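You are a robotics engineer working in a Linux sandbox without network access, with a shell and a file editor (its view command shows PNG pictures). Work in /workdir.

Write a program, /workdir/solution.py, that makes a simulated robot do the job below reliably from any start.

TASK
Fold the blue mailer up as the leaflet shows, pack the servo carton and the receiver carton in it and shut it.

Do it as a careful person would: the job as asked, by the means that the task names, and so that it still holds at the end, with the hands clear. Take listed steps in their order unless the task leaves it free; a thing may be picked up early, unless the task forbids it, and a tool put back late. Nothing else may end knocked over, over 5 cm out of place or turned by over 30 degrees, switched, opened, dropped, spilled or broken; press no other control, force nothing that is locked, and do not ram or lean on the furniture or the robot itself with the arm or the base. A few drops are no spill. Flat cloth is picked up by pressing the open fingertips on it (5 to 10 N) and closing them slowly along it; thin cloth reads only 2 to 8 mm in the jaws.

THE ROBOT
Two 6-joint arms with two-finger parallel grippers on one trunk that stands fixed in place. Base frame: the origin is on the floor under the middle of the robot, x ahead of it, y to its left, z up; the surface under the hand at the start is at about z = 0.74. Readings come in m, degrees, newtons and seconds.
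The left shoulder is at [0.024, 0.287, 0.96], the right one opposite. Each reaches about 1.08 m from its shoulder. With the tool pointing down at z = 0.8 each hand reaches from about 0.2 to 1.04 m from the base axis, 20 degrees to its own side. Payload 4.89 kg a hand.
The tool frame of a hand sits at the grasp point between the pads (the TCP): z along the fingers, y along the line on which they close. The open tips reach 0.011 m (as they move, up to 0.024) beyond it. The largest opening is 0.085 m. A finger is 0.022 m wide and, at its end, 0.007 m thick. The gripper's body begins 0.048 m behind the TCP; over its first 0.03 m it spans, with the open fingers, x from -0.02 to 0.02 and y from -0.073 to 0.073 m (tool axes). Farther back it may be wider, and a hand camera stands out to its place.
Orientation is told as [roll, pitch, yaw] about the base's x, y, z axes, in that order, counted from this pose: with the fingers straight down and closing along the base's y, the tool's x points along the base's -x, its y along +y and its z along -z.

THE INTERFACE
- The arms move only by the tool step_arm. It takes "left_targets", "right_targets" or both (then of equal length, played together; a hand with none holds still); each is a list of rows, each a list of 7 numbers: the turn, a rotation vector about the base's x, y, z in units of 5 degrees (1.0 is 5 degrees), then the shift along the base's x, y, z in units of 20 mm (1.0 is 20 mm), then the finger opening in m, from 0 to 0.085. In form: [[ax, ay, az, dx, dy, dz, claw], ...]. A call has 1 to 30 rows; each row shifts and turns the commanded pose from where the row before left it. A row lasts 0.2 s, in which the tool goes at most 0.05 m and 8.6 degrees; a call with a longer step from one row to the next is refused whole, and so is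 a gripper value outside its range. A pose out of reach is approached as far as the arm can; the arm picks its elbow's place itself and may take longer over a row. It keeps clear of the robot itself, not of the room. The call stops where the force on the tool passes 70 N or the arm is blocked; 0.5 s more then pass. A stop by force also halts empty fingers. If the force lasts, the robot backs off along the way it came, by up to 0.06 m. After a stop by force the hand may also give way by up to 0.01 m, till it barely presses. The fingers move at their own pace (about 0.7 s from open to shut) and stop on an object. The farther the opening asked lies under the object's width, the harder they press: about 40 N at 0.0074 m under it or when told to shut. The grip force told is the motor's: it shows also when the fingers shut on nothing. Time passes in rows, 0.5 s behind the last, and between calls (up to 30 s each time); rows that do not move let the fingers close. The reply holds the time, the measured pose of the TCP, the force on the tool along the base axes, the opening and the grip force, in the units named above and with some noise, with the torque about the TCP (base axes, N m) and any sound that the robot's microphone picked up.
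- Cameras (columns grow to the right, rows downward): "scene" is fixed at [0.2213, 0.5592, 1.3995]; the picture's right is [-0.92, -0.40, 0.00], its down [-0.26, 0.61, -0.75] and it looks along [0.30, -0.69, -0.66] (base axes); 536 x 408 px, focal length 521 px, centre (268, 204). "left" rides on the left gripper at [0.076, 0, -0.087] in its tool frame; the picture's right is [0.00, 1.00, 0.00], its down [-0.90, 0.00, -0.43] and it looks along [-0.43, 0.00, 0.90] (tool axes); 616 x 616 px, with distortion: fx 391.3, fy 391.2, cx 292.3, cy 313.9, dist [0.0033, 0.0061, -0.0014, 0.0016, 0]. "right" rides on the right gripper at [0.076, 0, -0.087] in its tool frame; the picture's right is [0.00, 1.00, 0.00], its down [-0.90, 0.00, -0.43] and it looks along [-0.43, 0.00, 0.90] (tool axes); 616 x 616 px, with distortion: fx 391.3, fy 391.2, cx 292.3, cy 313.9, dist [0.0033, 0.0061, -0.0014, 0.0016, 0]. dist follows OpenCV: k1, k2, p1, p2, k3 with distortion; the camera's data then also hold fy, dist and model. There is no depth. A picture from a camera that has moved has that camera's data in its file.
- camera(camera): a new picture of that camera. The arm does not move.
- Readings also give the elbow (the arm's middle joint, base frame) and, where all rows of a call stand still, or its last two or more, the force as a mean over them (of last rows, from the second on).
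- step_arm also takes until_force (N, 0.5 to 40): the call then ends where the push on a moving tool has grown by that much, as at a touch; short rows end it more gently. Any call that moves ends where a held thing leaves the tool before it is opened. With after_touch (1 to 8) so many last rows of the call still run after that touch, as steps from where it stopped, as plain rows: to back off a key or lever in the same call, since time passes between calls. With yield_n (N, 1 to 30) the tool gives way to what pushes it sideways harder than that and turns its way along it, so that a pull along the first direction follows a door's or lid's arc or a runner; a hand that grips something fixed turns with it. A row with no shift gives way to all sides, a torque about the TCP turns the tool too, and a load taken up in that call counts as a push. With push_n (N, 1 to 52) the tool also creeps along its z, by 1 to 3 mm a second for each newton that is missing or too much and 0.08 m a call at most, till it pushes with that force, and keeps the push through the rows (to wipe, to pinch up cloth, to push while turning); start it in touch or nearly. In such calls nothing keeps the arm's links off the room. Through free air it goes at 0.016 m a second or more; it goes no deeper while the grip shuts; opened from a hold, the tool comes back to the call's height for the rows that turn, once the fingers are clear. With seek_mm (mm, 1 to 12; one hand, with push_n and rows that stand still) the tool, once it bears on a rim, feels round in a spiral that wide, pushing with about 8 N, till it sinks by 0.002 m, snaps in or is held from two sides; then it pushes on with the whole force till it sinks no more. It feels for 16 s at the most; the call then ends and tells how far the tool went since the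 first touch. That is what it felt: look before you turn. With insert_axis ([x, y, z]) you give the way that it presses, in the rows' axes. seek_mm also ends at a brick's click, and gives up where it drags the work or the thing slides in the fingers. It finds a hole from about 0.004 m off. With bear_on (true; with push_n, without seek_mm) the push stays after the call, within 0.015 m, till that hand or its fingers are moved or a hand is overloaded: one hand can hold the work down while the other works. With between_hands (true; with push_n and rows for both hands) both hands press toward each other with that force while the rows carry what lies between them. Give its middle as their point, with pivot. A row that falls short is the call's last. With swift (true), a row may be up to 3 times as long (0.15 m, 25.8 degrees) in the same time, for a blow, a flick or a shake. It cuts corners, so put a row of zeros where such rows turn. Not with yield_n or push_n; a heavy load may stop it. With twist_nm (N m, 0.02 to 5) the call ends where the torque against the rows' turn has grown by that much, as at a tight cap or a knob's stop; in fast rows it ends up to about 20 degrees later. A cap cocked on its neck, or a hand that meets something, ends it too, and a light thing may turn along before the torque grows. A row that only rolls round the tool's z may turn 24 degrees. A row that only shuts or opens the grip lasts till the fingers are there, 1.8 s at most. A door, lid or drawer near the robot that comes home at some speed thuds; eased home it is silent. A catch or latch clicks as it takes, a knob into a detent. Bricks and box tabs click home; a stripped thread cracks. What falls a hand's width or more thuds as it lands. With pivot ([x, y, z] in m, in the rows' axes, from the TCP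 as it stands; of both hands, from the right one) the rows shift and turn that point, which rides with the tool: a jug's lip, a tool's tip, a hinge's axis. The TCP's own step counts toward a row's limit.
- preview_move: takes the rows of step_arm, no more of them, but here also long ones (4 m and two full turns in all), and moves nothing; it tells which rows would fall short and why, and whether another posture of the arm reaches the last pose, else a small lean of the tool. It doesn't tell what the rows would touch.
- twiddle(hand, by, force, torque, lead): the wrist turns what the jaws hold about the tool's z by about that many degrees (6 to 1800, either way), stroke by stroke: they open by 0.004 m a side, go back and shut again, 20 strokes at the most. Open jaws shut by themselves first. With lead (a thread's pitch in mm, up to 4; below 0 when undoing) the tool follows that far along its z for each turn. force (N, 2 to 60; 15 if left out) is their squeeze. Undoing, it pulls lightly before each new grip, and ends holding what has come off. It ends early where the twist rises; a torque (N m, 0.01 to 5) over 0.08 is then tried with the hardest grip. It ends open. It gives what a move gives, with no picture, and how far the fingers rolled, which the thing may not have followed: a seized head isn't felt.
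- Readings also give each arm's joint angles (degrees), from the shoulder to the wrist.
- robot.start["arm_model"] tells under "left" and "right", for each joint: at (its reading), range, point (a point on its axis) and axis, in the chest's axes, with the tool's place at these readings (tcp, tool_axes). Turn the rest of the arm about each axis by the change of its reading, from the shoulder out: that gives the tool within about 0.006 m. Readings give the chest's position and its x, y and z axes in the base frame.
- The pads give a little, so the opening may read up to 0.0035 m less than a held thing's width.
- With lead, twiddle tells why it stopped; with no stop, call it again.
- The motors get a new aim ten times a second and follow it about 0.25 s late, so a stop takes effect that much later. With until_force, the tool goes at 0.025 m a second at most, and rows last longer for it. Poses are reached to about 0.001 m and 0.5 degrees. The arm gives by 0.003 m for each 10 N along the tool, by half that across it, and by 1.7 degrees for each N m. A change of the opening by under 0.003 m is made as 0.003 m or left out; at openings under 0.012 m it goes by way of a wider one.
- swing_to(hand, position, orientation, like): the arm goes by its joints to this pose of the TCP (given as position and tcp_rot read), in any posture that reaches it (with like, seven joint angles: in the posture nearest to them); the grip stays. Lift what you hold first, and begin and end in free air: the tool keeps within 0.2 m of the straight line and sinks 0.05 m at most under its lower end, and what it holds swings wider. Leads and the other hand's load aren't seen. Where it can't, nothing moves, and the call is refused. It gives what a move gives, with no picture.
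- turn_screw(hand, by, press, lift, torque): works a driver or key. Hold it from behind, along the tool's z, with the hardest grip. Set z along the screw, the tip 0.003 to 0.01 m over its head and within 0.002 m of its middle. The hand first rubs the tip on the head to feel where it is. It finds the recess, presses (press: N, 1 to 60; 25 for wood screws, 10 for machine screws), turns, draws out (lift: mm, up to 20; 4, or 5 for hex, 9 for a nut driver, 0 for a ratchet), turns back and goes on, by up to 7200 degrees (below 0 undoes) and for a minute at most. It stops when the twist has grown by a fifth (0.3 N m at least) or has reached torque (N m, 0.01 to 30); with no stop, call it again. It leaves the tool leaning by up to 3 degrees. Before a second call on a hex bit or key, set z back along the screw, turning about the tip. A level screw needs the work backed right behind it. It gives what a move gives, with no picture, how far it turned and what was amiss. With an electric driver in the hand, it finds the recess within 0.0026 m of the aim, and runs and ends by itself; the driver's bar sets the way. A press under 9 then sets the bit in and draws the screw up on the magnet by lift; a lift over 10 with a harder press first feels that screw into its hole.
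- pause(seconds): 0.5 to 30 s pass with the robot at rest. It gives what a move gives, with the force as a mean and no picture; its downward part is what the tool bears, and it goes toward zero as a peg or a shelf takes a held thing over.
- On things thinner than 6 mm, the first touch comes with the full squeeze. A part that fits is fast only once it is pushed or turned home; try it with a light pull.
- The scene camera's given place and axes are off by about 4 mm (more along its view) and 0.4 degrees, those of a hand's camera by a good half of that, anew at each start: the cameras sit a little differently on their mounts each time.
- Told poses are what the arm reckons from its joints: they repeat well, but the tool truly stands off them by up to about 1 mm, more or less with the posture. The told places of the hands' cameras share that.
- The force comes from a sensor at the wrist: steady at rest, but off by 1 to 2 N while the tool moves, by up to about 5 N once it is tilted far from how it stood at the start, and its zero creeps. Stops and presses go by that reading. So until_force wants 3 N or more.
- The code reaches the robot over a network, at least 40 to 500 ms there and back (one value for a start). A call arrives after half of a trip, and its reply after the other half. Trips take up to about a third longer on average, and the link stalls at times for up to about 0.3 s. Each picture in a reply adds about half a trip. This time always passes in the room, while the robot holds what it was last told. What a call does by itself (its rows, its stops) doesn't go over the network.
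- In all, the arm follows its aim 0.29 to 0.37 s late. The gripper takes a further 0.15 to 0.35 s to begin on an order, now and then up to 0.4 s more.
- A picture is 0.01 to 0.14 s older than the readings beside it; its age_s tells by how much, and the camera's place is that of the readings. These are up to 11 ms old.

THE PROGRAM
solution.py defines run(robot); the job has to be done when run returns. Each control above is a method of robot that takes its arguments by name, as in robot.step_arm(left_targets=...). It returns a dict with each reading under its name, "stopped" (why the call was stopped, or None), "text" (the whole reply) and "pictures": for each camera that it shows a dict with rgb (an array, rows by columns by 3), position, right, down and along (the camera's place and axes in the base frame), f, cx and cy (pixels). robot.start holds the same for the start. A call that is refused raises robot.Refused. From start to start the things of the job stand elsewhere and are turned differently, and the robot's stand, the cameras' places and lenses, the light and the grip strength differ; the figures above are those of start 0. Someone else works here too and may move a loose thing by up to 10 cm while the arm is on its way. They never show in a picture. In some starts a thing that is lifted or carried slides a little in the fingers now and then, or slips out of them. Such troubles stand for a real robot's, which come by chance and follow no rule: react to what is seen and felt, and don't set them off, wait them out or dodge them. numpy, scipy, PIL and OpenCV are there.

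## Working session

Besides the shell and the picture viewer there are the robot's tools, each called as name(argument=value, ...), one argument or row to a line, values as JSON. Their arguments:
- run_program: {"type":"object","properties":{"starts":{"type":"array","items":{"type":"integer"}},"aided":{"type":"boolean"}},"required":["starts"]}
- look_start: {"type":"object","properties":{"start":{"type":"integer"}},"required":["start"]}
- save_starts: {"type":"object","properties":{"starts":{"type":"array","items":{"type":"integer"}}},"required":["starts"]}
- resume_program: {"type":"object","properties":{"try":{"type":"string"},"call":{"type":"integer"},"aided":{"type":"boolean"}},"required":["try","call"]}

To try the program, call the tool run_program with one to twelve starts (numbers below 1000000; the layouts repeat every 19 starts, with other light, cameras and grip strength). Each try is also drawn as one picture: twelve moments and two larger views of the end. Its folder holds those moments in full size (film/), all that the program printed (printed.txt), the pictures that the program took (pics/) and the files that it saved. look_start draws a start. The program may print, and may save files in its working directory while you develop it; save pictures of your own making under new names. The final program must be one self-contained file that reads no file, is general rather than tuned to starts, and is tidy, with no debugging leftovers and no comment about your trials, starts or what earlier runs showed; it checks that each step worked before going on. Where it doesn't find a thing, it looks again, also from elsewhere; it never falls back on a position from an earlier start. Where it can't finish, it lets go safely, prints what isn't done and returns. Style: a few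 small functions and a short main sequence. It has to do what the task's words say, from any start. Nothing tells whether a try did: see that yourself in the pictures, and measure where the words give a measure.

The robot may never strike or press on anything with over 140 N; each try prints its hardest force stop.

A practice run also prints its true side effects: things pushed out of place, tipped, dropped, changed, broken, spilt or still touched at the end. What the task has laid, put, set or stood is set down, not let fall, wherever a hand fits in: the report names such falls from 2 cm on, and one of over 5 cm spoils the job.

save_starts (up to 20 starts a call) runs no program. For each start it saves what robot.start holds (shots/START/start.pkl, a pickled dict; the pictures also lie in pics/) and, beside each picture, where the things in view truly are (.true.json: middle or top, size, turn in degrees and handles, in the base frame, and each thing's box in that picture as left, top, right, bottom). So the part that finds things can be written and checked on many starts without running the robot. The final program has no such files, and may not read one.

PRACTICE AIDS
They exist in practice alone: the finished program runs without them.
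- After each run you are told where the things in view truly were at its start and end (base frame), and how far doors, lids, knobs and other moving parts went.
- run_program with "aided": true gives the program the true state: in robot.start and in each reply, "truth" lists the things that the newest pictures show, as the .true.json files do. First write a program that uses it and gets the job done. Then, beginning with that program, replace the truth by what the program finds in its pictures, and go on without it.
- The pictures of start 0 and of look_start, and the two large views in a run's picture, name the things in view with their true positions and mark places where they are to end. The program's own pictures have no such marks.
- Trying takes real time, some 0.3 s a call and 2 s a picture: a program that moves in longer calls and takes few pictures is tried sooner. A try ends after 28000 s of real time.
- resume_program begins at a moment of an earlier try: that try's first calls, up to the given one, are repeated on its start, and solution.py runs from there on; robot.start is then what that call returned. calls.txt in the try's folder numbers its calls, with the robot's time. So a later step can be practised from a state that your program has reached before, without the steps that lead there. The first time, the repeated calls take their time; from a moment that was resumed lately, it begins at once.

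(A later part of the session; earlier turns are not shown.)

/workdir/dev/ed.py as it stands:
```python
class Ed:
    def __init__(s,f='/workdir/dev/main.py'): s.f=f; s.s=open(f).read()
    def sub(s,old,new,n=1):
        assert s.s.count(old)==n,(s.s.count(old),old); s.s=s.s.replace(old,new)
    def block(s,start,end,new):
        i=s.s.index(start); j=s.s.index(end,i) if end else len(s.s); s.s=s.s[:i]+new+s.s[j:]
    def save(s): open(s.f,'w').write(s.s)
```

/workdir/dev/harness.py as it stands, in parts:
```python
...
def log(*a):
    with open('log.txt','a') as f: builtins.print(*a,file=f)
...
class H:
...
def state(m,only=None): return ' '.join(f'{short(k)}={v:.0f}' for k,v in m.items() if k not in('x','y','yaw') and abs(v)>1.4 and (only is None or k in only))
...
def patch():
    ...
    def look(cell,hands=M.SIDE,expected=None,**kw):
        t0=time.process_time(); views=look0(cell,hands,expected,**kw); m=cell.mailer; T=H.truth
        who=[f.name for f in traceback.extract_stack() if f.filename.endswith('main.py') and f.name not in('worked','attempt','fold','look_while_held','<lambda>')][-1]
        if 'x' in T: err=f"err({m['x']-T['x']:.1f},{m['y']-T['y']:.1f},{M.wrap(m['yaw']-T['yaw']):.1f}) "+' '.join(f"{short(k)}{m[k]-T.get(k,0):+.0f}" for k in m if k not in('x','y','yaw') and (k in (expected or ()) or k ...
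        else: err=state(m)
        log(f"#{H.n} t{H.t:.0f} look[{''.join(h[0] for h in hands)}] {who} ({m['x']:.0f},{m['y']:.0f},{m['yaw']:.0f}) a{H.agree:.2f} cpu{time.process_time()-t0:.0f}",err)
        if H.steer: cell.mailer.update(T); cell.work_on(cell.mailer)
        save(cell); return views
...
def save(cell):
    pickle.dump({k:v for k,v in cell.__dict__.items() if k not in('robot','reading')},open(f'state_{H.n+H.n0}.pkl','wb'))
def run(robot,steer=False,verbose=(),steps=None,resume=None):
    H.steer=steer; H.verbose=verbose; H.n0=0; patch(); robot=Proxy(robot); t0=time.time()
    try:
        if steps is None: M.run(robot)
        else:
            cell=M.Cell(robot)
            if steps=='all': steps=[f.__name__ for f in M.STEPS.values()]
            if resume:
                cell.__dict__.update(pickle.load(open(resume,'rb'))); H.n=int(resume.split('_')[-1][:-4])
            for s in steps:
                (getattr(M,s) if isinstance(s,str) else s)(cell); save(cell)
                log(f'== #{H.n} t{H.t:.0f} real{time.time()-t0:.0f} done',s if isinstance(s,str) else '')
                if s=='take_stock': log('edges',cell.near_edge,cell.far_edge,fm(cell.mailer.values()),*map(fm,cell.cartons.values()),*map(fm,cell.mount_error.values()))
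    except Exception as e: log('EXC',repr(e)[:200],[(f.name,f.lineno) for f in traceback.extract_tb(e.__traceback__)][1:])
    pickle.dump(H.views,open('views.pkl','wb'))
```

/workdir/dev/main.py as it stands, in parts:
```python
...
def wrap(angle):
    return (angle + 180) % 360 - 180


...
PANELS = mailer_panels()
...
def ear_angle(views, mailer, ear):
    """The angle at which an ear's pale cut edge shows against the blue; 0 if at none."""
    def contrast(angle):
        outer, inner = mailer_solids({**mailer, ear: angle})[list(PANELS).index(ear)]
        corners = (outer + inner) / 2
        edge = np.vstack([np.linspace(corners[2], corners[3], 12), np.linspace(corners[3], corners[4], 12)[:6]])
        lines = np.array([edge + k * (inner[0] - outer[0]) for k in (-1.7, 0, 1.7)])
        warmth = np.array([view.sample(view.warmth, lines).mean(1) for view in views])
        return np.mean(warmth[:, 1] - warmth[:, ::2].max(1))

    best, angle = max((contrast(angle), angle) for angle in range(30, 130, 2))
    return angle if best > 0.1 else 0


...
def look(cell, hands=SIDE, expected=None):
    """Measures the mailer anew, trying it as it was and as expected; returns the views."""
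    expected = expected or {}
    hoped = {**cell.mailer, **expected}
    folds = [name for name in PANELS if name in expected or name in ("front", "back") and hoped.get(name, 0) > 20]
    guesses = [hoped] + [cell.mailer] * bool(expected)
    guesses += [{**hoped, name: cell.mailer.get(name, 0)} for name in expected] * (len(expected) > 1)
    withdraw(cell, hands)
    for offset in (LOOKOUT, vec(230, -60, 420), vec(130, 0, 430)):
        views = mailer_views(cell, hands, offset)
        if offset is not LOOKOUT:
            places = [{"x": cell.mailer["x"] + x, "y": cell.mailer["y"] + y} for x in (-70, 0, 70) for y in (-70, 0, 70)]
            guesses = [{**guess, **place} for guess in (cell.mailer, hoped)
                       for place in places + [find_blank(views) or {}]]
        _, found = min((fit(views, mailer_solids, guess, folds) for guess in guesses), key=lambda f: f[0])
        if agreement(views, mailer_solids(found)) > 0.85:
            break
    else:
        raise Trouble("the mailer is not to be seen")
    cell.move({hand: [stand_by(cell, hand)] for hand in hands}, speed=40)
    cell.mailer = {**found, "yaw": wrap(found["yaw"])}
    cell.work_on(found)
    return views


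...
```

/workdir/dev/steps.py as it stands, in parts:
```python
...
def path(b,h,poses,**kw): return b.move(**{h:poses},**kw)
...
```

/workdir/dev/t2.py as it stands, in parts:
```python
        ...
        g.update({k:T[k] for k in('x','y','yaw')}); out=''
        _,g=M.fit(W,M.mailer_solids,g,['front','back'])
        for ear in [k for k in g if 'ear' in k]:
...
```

```bash
cd /workdir/dev; python - <<'E'
from ed import Ed
e=Ed()
e.sub("return angle if best > 0.1 else 0","return angle if best > 0.13 else 0")
e.sub('''    folds = [name for name in PANELS if name in expected or name in ("front", "back") and hoped.get(name, 0) > 20]
    guesses = [hoped] + [cell.mailer] * bool(expected)
    guesses += [{**hoped, name: cell.mailer.get(name, 0)} for name in expected] * (len(expected) > 1)
''','''    ears = [name for name in expected if name.endswith("ear")]
    folds = [name for name in PANELS if name in expected and name not in ears
             or name in ("front", "back") and hoped.get(name, 0) > 20]
    guesses = [hoped] + [cell.mailer] * bool(expected)
''')
e.sub('''    cell.mailer = {**found, "yaw": wrap(found["yaw"])}
''','''    cell.mailer = {**found, "yaw": wrap(found["yaw"]), **{ear: ear_angle(views, found, ear) for ear in ears}}
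''')
e.save()
e=Ed('/workdir/dev/harness.py')
e.sub("k in('front','back','lid')))","k in('front','back')))")
e.sub("'front','back','lid'])","'front','back'])")
e.sub("                if s=='take_stock'","                if s=='shut': log('END',state(H.truth))\n                if s=='take_stock'")
e.save()
E
cat > sum.sh <<'E'
#!/bin/bash
for r in /workdir/runs/$1*; do echo "## $(basename $r)"; grep -E "Trouble|EXC|^   #" $r/log.txt | grep -v "heard: click, click'\]" | sed 's/; the commanded pose is now the measured one//; s/(the readings are from after the stop)//' | cut -c1-170 | head -${2:-8}; grep -E "END" $r/log.txt | cut -c1-160; grep -o "err([^)]*)" <(grep "look\[" $r/log.txt) | tr -d 'er()' | awk -F, '{for(i=1;i<=3;i++){a=$i<0?-$i:$i; if(a>m[i])m[i]=a}} END{print "looks",NR,"max err",m[1],m[2],m[3]}'; done
E
cat > ../solution.py <<'E'
import sys; sys.path.insert(0,'/workdir/dev')
import harness
def run(robot):
    harness.run(robot,steer=False,verbose=('close_lid','grab_front_wall','press_side_home','roll_side'),steps='all')
E
python -c "import main,harness"
```

```text
(no output)
```

run_program(
  starts=[0,6,3],
  aided=true,
)

```text
start 0: the program ran to its end; ended at 960 s after 403 calls; force stops 0; side effects: none; picture: runs/050_start0/film.png
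truly, at the start (base frame, m): blue mailer middle [0.491, -0.07, 0.741], turned 157.0 degrees; servo carton middle [0.455, 0.192, 0.749], turned -44.0 degrees; blue mailer inside top [0.489, -0.073, 0.743], turned 157.0 degrees; receiver carton middle [0.545, -0.372, 0.748], turned 70.0 degrees; blue mailer left lid wing middle [0.524, -0.274, 0.741], turned to 0.0 degrees (shut 90.0, open 0.0); blue mailer tuck flap middle [0.39, -0.306, 0.741], turned to -0.0 degrees (shut 90.0, open 0.0); blue mailer lid middle [0.423, -0.23, 0.741], turned to -0.0 degrees (shut 90.0, open 0.0); blue mailer left back ear middle [0.567, -0.197, 0.741], turned to 0.0 degrees (shut 90.0, open 0.0); blue mailer back wall middle [0.456, -0.151, 0.741], turned to -0.0 degrees (shut 90.0, open 0.0); blue mailer front wall middle [0.525, 0.011, 0.741], turned to 0.0 degrees (shut 90.0, open 0.0); blue mailer right front ear middle [0.415, 0.057, 0.741], turned to -0.0 degrees (shut 90.0, open 0.0); blue mailer left wall top middle [0.643, -0.134, 0.741], turned to 0.0 degrees (shut 90.0, open 0.0); blue mailer left outer wall middle [0.611, -0.121, 0.741], turned to -0.0 degrees (shut 90.0, open 0.0); blue mailer left inner wall middle [0.674, -0.148, 0.741], turned to 0.0 degrees (shut 90.0, open 0.0); blue mailer right lid wing middle [0.321, -0.187, 0.741], turned to 0.0 degrees (shut 90.0, open 0.0); blue mailer left front ear middle [0.635, -0.037, 0.741], turned to -0.0 degrees (shut 90.0, open 0.0)
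truly, at the end (base frame, m): blue mailer middle [0.468, 0.004, 0.741], turned -86.0 degrees; blue mailer left wall top middle [0.461, 0.099, 0.805], turned to 90.3 degrees (shut 90.0, open 0.0); blue mailer right wall top middle [0.476, -0.091, 0.804], turned to 92.1 degrees (shut 90.0, open 0.0); blue mailer left outer wall middle [0.461, 0.102, 0.773], turned to 89.6 degrees (shut 90.0, open 0.0); blue mailer right outer wall middle [0.476, -0.094, 0.773], turned to 89.6 degrees (shut 90.0, open 0.0); blue mailer left lid wing middle [0.463, 0.089, 0.779], turned to 94.7 degrees (shut 90.0, open 0.0); blue mailer right inner wall middle [0.476, -0.087, 0.773], turned to 87.2 degrees (shut 90.0, open 0.0); blue mailer right lid wing middle [0.476, -0.082, 0.779], turned to 93.1 degrees (shut 90.0, open 0.0); blue mailer lid middle [0.469, 0.004, 0.802], turned to 91.2 degrees (shut 90.0, open 0.0); blue mailer front wall middle [0.412, -0.001, 0.773], turned to 89.2 degrees (shut 90.0, open 0.0); blue mailer tuck flap middle [0.415, 0.0, 0.772], turned to 88.4 degrees (shut 90.0, open 0.0); blue mailer back wall middle [0.524, 0.008, 0.773], turned to 91.2 degrees (shut 90.0, open 0.0); leaflet middle [0.839, -0.1, 0.873], turned -90.0 degrees
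truly, parts that move: blue mailer left lid wing turns from 90 (shut) to 0 (open) degrees: 0 at the start, 0 to 161.7 on the way, 94.7 at the end; blue mailer tuck flap turns from 90 (shut) to 0 (open) degrees: -0 at the start, -0 to 110.8 on the way, 88.4 at the end; blue mailer lid turns from 90 (shut) to 0 (open) degrees: -0 at the start, -5.3 to 91.2 on the way, 91.2 at the end; blue mailer left back ear turns from 90 (shut) to 0 (open) degrees: 0 at the start, -61.6 to 152.2 on the way, 89.5 at the end; blue mailer back wall turns from 90 (shut) to 0 (open) degrees: -0 at the start, -0 to 157.6 on the way, 91.2 at the end; blue mailer front wall turns from 90 (shut) to 0 (open) degrees: 0 at the start, 0 to 154 on the way, 89.2 at the end; blue mailer right front ear turns from 90 (shut) to 0 (open) degrees: -0 at the start, -49.4 to 148.1 on the way, 89.5 at the end; blue mailer left wall top turns from 90 (shut) to 0 (open) degrees: 0 at the start, 0 to 94.1 on the way, 90.3 at the end

start 6: the program ran to its end; ended at 464 s after 206 calls; force stops 0; side effects: none; picture: runs/050_start6/film.png
truly, at the start (base frame, m): blue mailer middle [0.429, 0.05, 0.741], turned -94.0 degrees; servo carton middle [0.518, 0.378, 0.749], turned -176.0 degrees; blue mailer inside top [0.433, 0.05, 0.743], turned -94.0 degrees; receiver carton middle [0.582, -0.183, 0.748], turned 18.0 degrees; blue mailer right lid wing middle [0.596, -0.072, 0.741], turned to 0.0 degrees (shut 90.0, open 0.0); blue mailer right back ear middle [0.507, -0.076, 0.741], turned to 0.0 degrees (shut 90.0, open 0.0); blue mailer lid middle [0.603, 0.038, 0.741], turned to -0.0 degrees (shut 90.0, open 0.0); blue mailer left inner wall middle [0.443, 0.249, 0.741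], turned to 0.0 degrees (shut 90.0, open 0.0); blue mailer tuck flap middle [0.686, 0.032, 0.741], turned to -0.0 degrees (shut 90.0, open 0.0); blue mailer right wall top middle [0.418, -0.114, 0.741], turned to 0.0 degrees (shut 90.0, open 0.0); blue mailer left wall top middle [0.441, 0.215, 0.741], turned to 0.0 degrees (shut 90.0, open 0.0); blue mailer right inner wall middle [0.415, -0.149, 0.741], turned to 0.0 degrees (shut 90.0, open 0.0); blue mailer right outer wall middle [0.42, -0.08, 0.741], turned to -0.0 degrees (shut 90.0, open 0.0); blue mailer back wall middle [0.517, 0.044, 0.741], turned to -0.0 degrees (shut 90.0, open 0.0); blue mailer left back ear middle [0.524, 0.164, 0.741], turned to 0.0 degrees (shut 90.0, open 0.0); blue mailer left outer wall middle [0.438, 0.18, 0.741], turned to -0.0 degrees (shut 90.0, open 0.0)
truly, at the end (base frame, m): blue mailer middle [0.431, 0.004, 0.741], turned -87.0 degrees; servo carton middle [0.519, 0.431, 0.749], turned -180.0 degrees; blue mailer inside top [0.435, 0.004, 0.743], turned -87.0 degrees; receiver carton middle [0.704, -0.34, 0.748], turned 0.0 degrees; blue mailer left lid wing middle [0.497, 0.118, 0.859], turned to 1.0 degrees (shut 90.0, open 0.0); blue mailer right lid wing middle [0.509, -0.102, 0.859], turned to 0.2 degrees (shut 90.0, open 0.0); blue mailer left inner wall middle [0.42, 0.203, 0.742], turned to -0.0 degrees (shut 90.0, open 0.0); blue mailer right inner wall middle [0.443, -0.195, 0.742], turned to 0.0 degrees (shut 90.0, open 0.0); blue mailer right front ear middle [0.37, -0.118, 0.771], turned to -21.0 degrees (shut 90.0, open 0.0); blue mailer right wall top middle [0.441, -0.161, 0.742], turned to 0.0 degrees (shut 90.0, open 0.0); blue mailer left wall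 top middle [0.422, 0.168, 0.742], turned to 1.1 degrees (shut 90.0, open 0.0); blue mailer left front ear middle [0.357, 0.118, 0.771], turned to -21.0 degrees (shut 90.0, open 0.0); blue mailer left back ear middle [0.462, 0.102, 0.775], turned to 87.3 degrees (shut 90.0, open 0.0); blue mailer right outer wall middle [0.439, -0.126, 0.742], turned to 0.1 degrees (shut 90.0, open 0.0); blue mailer left outer wall middle [0.424, 0.134, 0.742], turned to 0.0 degrees (shut 90.0, open 0.0); blue mailer right back ear middle [0.512, -0.108, 0.77], turned to -32.0 degrees (shut 90.0, open 0.0)
truly, parts that move: blue mailer right lid wing turns from 90 (shut) to 0 (open) degrees: 0 at the start, 0 to 0.2 on the way, 0.2 at the end; blue mailer right back ear turns from 90 (shut) to 0 (open) degrees: 0 at the start, -66.8 to 0.3 on the way, -32 at the end; blue mailer lid turns from 90 (shut) to 0 (open) degrees: -0 at the start, -0 to 6.6 on the way, 1 at the end; blue mailer left inner wall turns from 90 (shut) to 0 (open) degrees: 0 at the start, 0 to 0 on the way, -0 at the end; blue mailer tuck flap turns from 90 (shut) to 0 (open) degrees: -0 at the start, -0 to 1.4 on the way, 1 at the end; blue mailer right wall top turns from 90 (shut) to 0 (open) degrees: 0 at the start, 0 to 0 on the way, 0 at the end; blue mailer left wall top turns from 90 (shut) to 0 (open) degrees: 0 at the start, 0 to 1.7 on the way, 1.1 at the end; blue mailer right inner wall turns from 90 (shut) to 0 (open) degrees: 0 at the start, 0 to 0 on the way, 0 at the end

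start 3: the program ran to its end; ended at 1012 s after 477 calls; force stops 0; side effects: none; picture: runs/050_start3/film.png
truly, at the start (base frame, m): blue mailer middle [0.494, 0.077, 0.741], turned 134.0 degrees; servo carton middle [0.555, 0.32, 0.749], turned 166.0 degrees; blue mailer inside top [0.491, 0.074, 0.743], turned 134.0 degrees; receiver carton middle [0.386, -0.308, 0.748], turned -56.0 degrees; blue mailer front wall middle [0.557, 0.138, 0.741], turned to 0.0 degrees (shut 90.0, open 0.0); blue mailer right front ear middle [0.474, 0.223, 0.741], turned to -0.0 degrees (shut 90.0, open 0.0); blue mailer left inner wall middle [0.631, -0.067, 0.741], turned to 0.0 degrees (shut 90.0, open 0.0); blue mailer left front ear middle [0.639, 0.05, 0.741], turned to -0.0 degrees (shut 90.0, open 0.0); blue mailer left wall top middle [0.608, -0.042, 0.741], turned to 0.0 degrees (shut 90.0, open 0.0); blue mailer left back ear middle [0.514, -0.07, 0.741], turned to 0.0 degrees (shut 90.0, open 0.0); blue mailer right outer wall middle [0.404, 0.171, 0.741], turned to -0.0 degrees (shut 90.0, open 0.0); blue mailer left lid wing middle [0.444, -0.124, 0.741], turned to 0.0 degrees (shut 90.0, open 0.0); blue mailer left outer wall middle [0.584, -0.017, 0.741], turned to -0.0 degrees (shut 90.0, open 0.0); leaflet middle [0.885, -0.039, 0.873], turned -98.0 degrees; blue mailer right wall top middle [0.38, 0.196, 0.741], turned to 0.0 degrees (shut 90.0, open 0.0); blue mailer right inner wall middle [0.356, 0.221, 0.741], turned to 0.0 degrees (shut 90.0, open 0.0)
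truly, at the end (base frame, m): blue mailer middle [0.496, 0.009, 0.741], turned -87.0 degrees; blue mailer left wall top middle [0.491, 0.104, 0.804], turned to 90.6 degrees (shut 90.0, open 0.0); blue mailer right wall top middle [0.5, -0.086, 0.804], turned to 91.7 degrees (shut 90.0, open 0.0); blue mailer left outer wall middle [0.491, 0.107, 0.773], turned to 89.6 degrees (shut 90.0, open 0.0); blue mailer right outer wall middle [0.5, -0.089, 0.773], turned to 89.6 degrees (shut 90.0, open 0.0); blue mailer left inner wall middle [0.491, 0.1, 0.773], turned to 88.7 degrees (shut 90.0, open 0.0); blue mailer left lid wing middle [0.493, 0.095, 0.779], turned to 93.6 degrees (shut 90.0, open 0.0); blue mailer right inner wall middle [0.5, -0.082, 0.773], turned to 87.7 degrees (shut 90.0, open 0.0); blue mailer right lid wing middle [0.5, -0.076, 0.779], turned to 93.5 degrees (shut 90.0, open 0.0); blue mailer lid middle [0.496, 0.009, 0.802], turned to 91.2 degrees (shut 90.0, open 0.0); blue mailer front wall middle [0.439, 0.006, 0.773], turned to 89.2 degrees (shut 90.0, open 0.0); blue mailer tuck flap middle [0.442, 0.007, 0.772], turned to 88.4 degrees (shut 90.0, open 0.0); blue mailer back wall middle [0.551, 0.012, 0.773], turned to 91.2 degrees (shut 90.0, open 0.0)
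truly, parts that move: blue mailer front wall turns from 90 (shut) to 0 (open) degrees: 0 at the start, 0 to 152.3 on the way, 89.2 at the end; blue mailer right front ear turns from 90 (shut) to 0 (open) degrees: -0 at the start, -43.1 to 148.2 on the way, 89.5 at the end; blue mailer left inner wall turns from 90 (shut) to 0 (open) degrees: 0 at the start, 0 to 109.8 on the way, 88.7 at the end; blue mailer left front ear turns from 90 (shut) to 0 (open) degrees: -0 at the start, -43.1 to 150.4 on the way, 89.5 at the end; blue mailer left wall top turns from 90 (shut) to 0 (open) degrees: 0 at the start, 0 to 94 on the way, 90.6 at the end; blue mailer left back ear turns from 90 (shut) to 0 (open) degrees: 0 at the start, -57.4 to 150.4 on the way, 89.5 at the end; blue mailer right outer wall turns from 90 (shut) to 0 (open) degrees: -0 at the start, -0 to 90.4 on the way, 89.6 at the end; blue mailer left lid wing turns from 90 (shut) to 0 (open) degrees: 0 at the start, 0 to 160.6 on the way, 93.6 at the end
```

```bash
cd /workdir; dev/sum.sh 050
```

```text
## 050_start0
   #225 lock_side>roll_side ['stopped in row 2 (left hand): the held thing left the tool']
!! #289 Trouble the side wall does not bear the press in press_side_home
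END Lw=95 tuck=88 lid=91 Lbe=90 back=91 front=89 Rfe=90 Lt=90 Lo=90 Li=89 Rw=93 Lfe=90 Rt=92 Ro=90 Ri=87 Rbe=90
looks 25 max err 2.5 2.7 0.7
## 050_start3
!! #248 Trouble the side wall does not bear the press in press_side_home
!! #362 Trouble the side wall does not bear the press in press_side_home
END front=89 Rfe=90 Li=89 Lfe=90 Lt=91 Lbe=90 Ro=90 Lw=94 Lo=90 Rt=92 Ri=88 tuck=88 lid=91 Rbe=90 back=91 Rw=94
looks 27 max err 2.4 1.9 0.6
## 050_start6
   #165 both_ears>fold_ear ["left hand out of reach, approached as far as the arm can: row 9 (row 9: the arm would meet the robot's body; short by 0.02 m and 0.0 degrees)
!! #165 Trouble a pose is out of reach in move
!! #173 Trouble something is in the way of the holding hand in hold_down
   #192 both_ears>fold_ear ["left hand out of reach, approached as far as the arm can: row 8 (row 8: the arm would meet the robot's body; short by 0.025 m and 0.0 degrees
!! #192 Trouble a pose is out of reach in move
!! #200 Trouble something is in the way of the holding hand in hold_down
!! #206 Trouble something is in the way of the holding hand in attempt
EXC Trouble(Trouble('something is in the way of the holding hand')) [('fold_ears', 903), ('fold', 534), ('attempt', 479)]
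looks 14 max err 2.1 2 0.8
```

```bash
cd /workdir; f(){ sed 's/[LR][fb]e=[-0-9]* *//g; s/\[[lr] F[^]]*\]//; s/front=[0-9]* *//; s/back=[0-9]* *//; s/roll_side //; s/ g[0-9]* / /; s/cpu[0-9]* //' | cut -c1-${1:-150}; }; awk '/^ +#(22[0-9]|23[0-9]|24[0-8]) /' runs/050_start3/log.txt | f 110 | tail -22; echo; awk '/^ +#(22[2-9]|23[0-9]) /' runs/050_start0/log.txt | f 110; grep -E "edges|look\[" runs/050_start6/log.txt | sed 's/cpu[0-9]* //' | cut -c1-130; grep close_lid runs/050_start3/log.txt | sed 's/[LR][woti]=[-0-9]* *//g' | f
```

```text
 #230 l(-277.6,-1.6,3.1) F(-1.2,0.5,0.5) o60.4  Li=3 Lt=12 
 #231 l(-93.1,-1.9,76.3) F(-1.3,-0.4,0.0) o60.4  Lt=12 
 #232 l(-87.3,-2.1,34.8) F(-0.8,-0.4,0.4) o44.1  Li=3 Lt=12 
 #233 l(-90.3,-1.5,24.3) F(-1.1,0.4,0.8) o30.0  Li=3 Lt=12 
 #234 l(-91.7,-1.3,21.5) F(-0.7,0.7,0.4) o25.1  Li=3 Lt=12 
 #235 l(-95.4,-1.6,26.6) F(-0.3,0.2,-0.8) o17.9  Li=3 Lt=12 
 #236 l(-99.0,-1.8,31.5) F(-0.3,0.0,-0.4) o8.0  Li=3 Lt=12 
 #237 l(-97.3,-2.1,31.9) F(1.9,-0.1,0.0) o3.0  Li=3 Lt=12 
 #238 l(-97.3,-1.7,31.4) F(2.2,-2.1,7.6) o3.0  Li=3 Lt=12 
 #239 l(-97.2,-1.7,31.1) F(1.3,-2.4,17.8) o3.0  Li=3 Lt=12 
 #240 l(-96.7,-1.4,30.8) F(0.3,-4.7,27.7) o3.0  Li=3 Lt=12 
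 #241 l(-96.8,-1.7,31.6) F(-1.0,-0.2,-0.5) o30.0  Li=3 Lt=12 
 #242 press_side_home l(-97.1,0.6,89.3) F(-0.7,0.4,0.1) o30.0  Lt=12 
 #243 press_side_home l(-97.1,1.0,75.9) F(-1.0,0.1,0.5) o0.0  Lt=12 
 #244 press_side_home l(-97.5,1.6,63.0) F(-0.6,0.2,0.6) o0.0  Li=3 Lt=12 
 #245 press l(-97.5,0.7,56.9) F(-0.2,0.0,0.5) o0.0  Li=3 Lt=12 
 #246 press l(-97.3,0.9,52.3) F(-1.1,0.7,2.9) o0.0  Li=3 Lt=12 
 #247 press l(-96.5,1.1,51.5) F(-1.3,-2.7,17.1) o0.0  Li=3 Lt=12 
 #248 press l(-95.7,1.1,51.4) F(-0.1,-8.1,32.0) o0.0  Li=3 Lt=12 

 #222 l(-83.1,-1.7,35.2) F(-0.0,-0.1,2.0) o44.3  Lt=87 Lo=90 Li=46 
 #223 l(-86.0,-1.9,25.4) F(1.2,0.8,2.4) o30.7  Lt=91 Lo=90 Li=61 
 #224 l(-87.9,-1.5,21.9) F(-0.7,-0.0,3.2) o25.1  Lt=92 Lo=90 Li=68 
   #225 lock_side>['stopped in row 2 (left hand): the held thing left the tool; the commanded pose is now the 
 #225 l(-91.7,-2.1,26.7) F(-0.7,-0.3,0.4) o18.9  Lt=78 Lo=89 Li=88 
 #226 l(-91.9,-2.4,26.3) F(-0.3,0.8,1.1) o18.3 r(29.6,-3.3,5.6) F(1.0,-0.3,39.9) o0.0 g29 Lt=80 Lo=89 Li=88 
 #227 l(-95.8,-3.0,28.1) F(-2.6,3.7,-6.1) o9.3  Lt=70 Lo=90 Li=110 
 #228 l(-95.8,-3.1,28.1) F(-1.7,2.6,-9.0) o9.3  Lt=70 Lo=90 Li=110 
 #229 l(-95.7,-3.2,28.1) F(-3.9,-0.1,4.3) o9.3  Lt=70 Lo=90 Li=110 
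 #230 l(-95.7,-3.1,28.1) F(-4.6,-2.7,12.2) o9.3  Lt=70 Lo=90 Li=110 
 #231 l(-95.6,-3.0,28.1) F(-6.5,-5.0,23.1) o9.3  Lt=70 Lo=90 Li=110 
 #232 l(-95.6,-3.0,28.0) F(-7.8,-6.8,34.2) o9.3  Lt=71 Lo=90 Li=109 
 #233 l(-95.6,-3.7,29.0) F(0.1,-0.0,-0.1) o30.1  Lt=72 Lo=90 Li=107 
 #234 press_side_home l(-93.0,-0.3,89.0) F(-0.2,-0.6,-0.2) o30.1  Lt=72 Lo=90 Li=107 
 #235 press_side_home l(-93.1,-0.2,74.7) F(0.2,-0.0,-0.1) o0.0  Lt=73 Lo=90 Li=106 
   #236 lock_side>press_side_home ['heard: click, click']
 #236 press_side_home l(-93.0,-0.1,66.2) F(-1.0,-0.6,11.1) o0.0  Lt=81 Lo=90 Li=98 
 #237 press l(-92.0,-0.2,65.1) F(0.4,-5.1,23.1) o0.0  Lt=92 Lo=90 Li=89 
 #238 press l(-91.9,-0.1,64.7) F(-1.3,-8.0,37.0) o0.0  Lt=94 Lo=90 Li=86 
 #239 press l(-91.8,-0.1,64.6) F(-3.3,-10.6,47.7) o0.0  Lt=94 Lo=90 Li=86 
edges 260.0 710.0 (-49.9,428.4,-4.0) (-376.3,514.4,0.0) (178.3,575.8,0.0) (-1.6,5.3,-4.0,1.6,0.9,0.0) (1.2,2.8,2.8,1.0,-0.4,-0.5)
#60 t106 look[lr] raise_walls (-50,428,-4) a1.00 err(-0.1,-0.8,-0.1)  | 
#68 t122 look[r] grab_front_wall (-49,428,-4) a0.99 err(0.8,-1.1,0.1)  | 
#94 t170 look[l] tip_base (-1,351,-1) a0.99 err(-1.2,0.0,-0.6) front+5 | back=3 front=86
#113 t220 look[lr] raise_walls (1,423,0) a1.00 err(-0.4,-0.3,0.1) front-0 back+1 | back=39 front=48
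#120 t233 look[r] hold_side_flap (4,423,-0) a0.99 err(2.1,-0.0,-0.3) front+0 back+4 | back=39 front=48
#133 t281 look[lr] raise_walls (1,423,-0) a0.99 err(-0.2,0.1,-0.0) front-0 back+1 | back=94 front=48
#140 t294 look[r] hold_side_flap (3,422,-0) a0.99 err(1.1,-0.8,0.1) front+0 back+1 | back=94 front=47
#151 t331 look[lr] raise_walls (0,427,1) a0.99 err(-0.0,-0.2,-0.1) front+7 back+1 | back=93 front=90
#159 t348 look[l] hold_base (-4,430,2) a0.99 err(0.0,-0.9,-0.8) front+11 back+1 | back=91 front=86
#171 t381 look[lr] fold_ears (-4,430,3) a0.99 err(0.1,-1.2,0.1) front+13 back-1 Lbe+1 Lfe+21 | back=84 Lbe=87 Lfe=-21 front=85
#179 t399 look[lr] fold_ears (-4,430,3) a0.99 err(-0.0,-0.9,0.2) front+6 back-1 Lbe+1 Lfe+21 | back=84 Lbe=87 Lfe=-21 front=85
#186 t414 look[l] hold_base (-5,429,2) a0.99 err(-0.6,-2.0,-0.7) front+22 back-0 | back=84 front=85
#198 t446 look[lr] fold_ears (-4,430,3) a0.99 err(-0.2,-0.7,0.2) front+7 back-1 Lbe+3 Lfe+21 | back=82 Lbe=87 Lfe=-21 front=85
#206 t464 look[lr] fold_ears (-4,430,3) a0.99 err(-0.0,-0.7,0.2) front+7 back-1 Lbe+1 Lfe+21 | back=82 Lbe=87 Lfe=-21 front=85
 #466 close_lid r(0.9,71.2,204.7) F(-1.2,-0.8,0.5) o60.0 tuck=52 
 #467 close_lid  r(1.1,-12.7,82.6) F(-0.2,-0.5,6.1) o61.6 tuck=119 lid=56 
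 #468 close_lid  r(1.1,-17.4,76.7) F(-0.9,1.3,7.1) o61.9 tuck=116 lid=64 
 #469 close_lid  r(1.2,-33.4,63.0) F(-2.1,0.2,5.8) o85.5 tuck=88 lid=91 
 #471 close_lid  r(1.4,-33.8,100.2) F(-1.9,0.3,0.2) o85.1 tuck=88 lid=91 
```

```bash
cd /workdir; grep -rh "changed by as much" runs/*/printed.txt runs/*/log.txt 2>/dev/null | cut -c1-400 | head -3; grep -rh "joints allow" runs/*/printed.txt runs/*/log.txt 2>/dev/null | cut -c1-300 | head -2; grep -E "^ *#(19[0-9]|20[0-9]|21[0-9]|22[0-9]|25[0-9]) " runs/050_start3/log.txt | cut -c1-140;  grep -E "roll_side" runs/050_start3/log.txt | grep -E "[lr]\(-?27[0-9]" | cut -c1-150; grep -E "mailer_views" runs/050_start3/log.txt | cut -c1-100
```

```text
   >> ["stopped in row 9 (left hand): the force on the tool changed by as much as was asked; the commanded pose now lies on the row's line, as far along as the tool got"]
#3 t=7.1  l:[-59.6  10.5   4.6] F[-1.2  0.4  1.8] o0.0 r:[  59.9 -130.6    9.2] F[-0.1 -0.1  0.4] o0.0  | M [0. 0. 1.] yaw -93.0 tilt 0 stopped in row 9 (left hand): the force on the tool changed by as much as was asked; the commanded pose now lies on the row's line, as far along as the tool got
   >> ["stopped in row 7 (right hand): the force on the tool changed by as much as was asked; the commanded pose now lies on the row's line, as far along as the tool got"]
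left joints allow a turn about the tool's z of: [150.0, -190.0]
chest axes: [[1.0, 0.0001, 0.0], [-0.0001, 1.0, -0.0001], [0.0, 0.0001, 1.0]] dict_keys(['stopped', 'text', 'time_s', 'left_position', 'left_tcp_rot', 'left_ft_force', 'left_moment', 'left_opening', 'left_finger_force', 'left_joint angles', 'left_elbow', 'right_position', 'right_tcp_rot', 'right_ft_
#199 t471 look[lr] fold_ears (-6,495,3) a0.99 cpu1 err(-0.5,-0.4,-0.1) front+14 back-1 Rbe-1 Rfe+2 | front=84 Rfe=86 Rbe=85 back=83
#207 t488 look[l] hold_base (-7,494,3) a0.98 cpu0 err(-0.4,-1.9,-0.4) front+14 back-2 | front=84 back=83
#254 t569 look[lr] lock_sides (-8,497,3) a0.99 cpu1 err(0.0,0.0,0.2) front+24 back-1 Lo+2 Lt-6 Li+2 | front=85 Li=3 Lt=11 back=83
 #230 roll_side l(-277.6,-1.6,3.1) F(-1.2,0.5,0.5) o60.4 g0 [r F(1.0,-4.5,33.6)] front=84 Rfe=86 Li=3 Lfe=88 Lt=12 Lbe=88 Rbe=85 back=83
 #289 roll_side l(-278.3,-2.5,4.1) F(-1.0,0.1,0.3) o60.0 g0 [r F(0.4,-4.7,32.6)] front=85 Rfe=86 Li=2 Lfe=88 Lt=11 Lbe=88 Rbe=84 back=83
 #344 roll_side [l F(-1.1,-3.8,34.9)] r(275.2,-3.5,5.8) F(-0.9,-0.6,1.0) o60.4 g0 front=88 Rfe=86 Li=86 Lfe=90 Lt=93 Lbe=90 Lo=90 Rt=11 Ri=2 back=88
 #68 mailer_views l(185.0,-52.2,320.0) F(1.3,-0.3,-0.6) o85.1 g0 [r F(3.7,6.7,48.6)] 
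```

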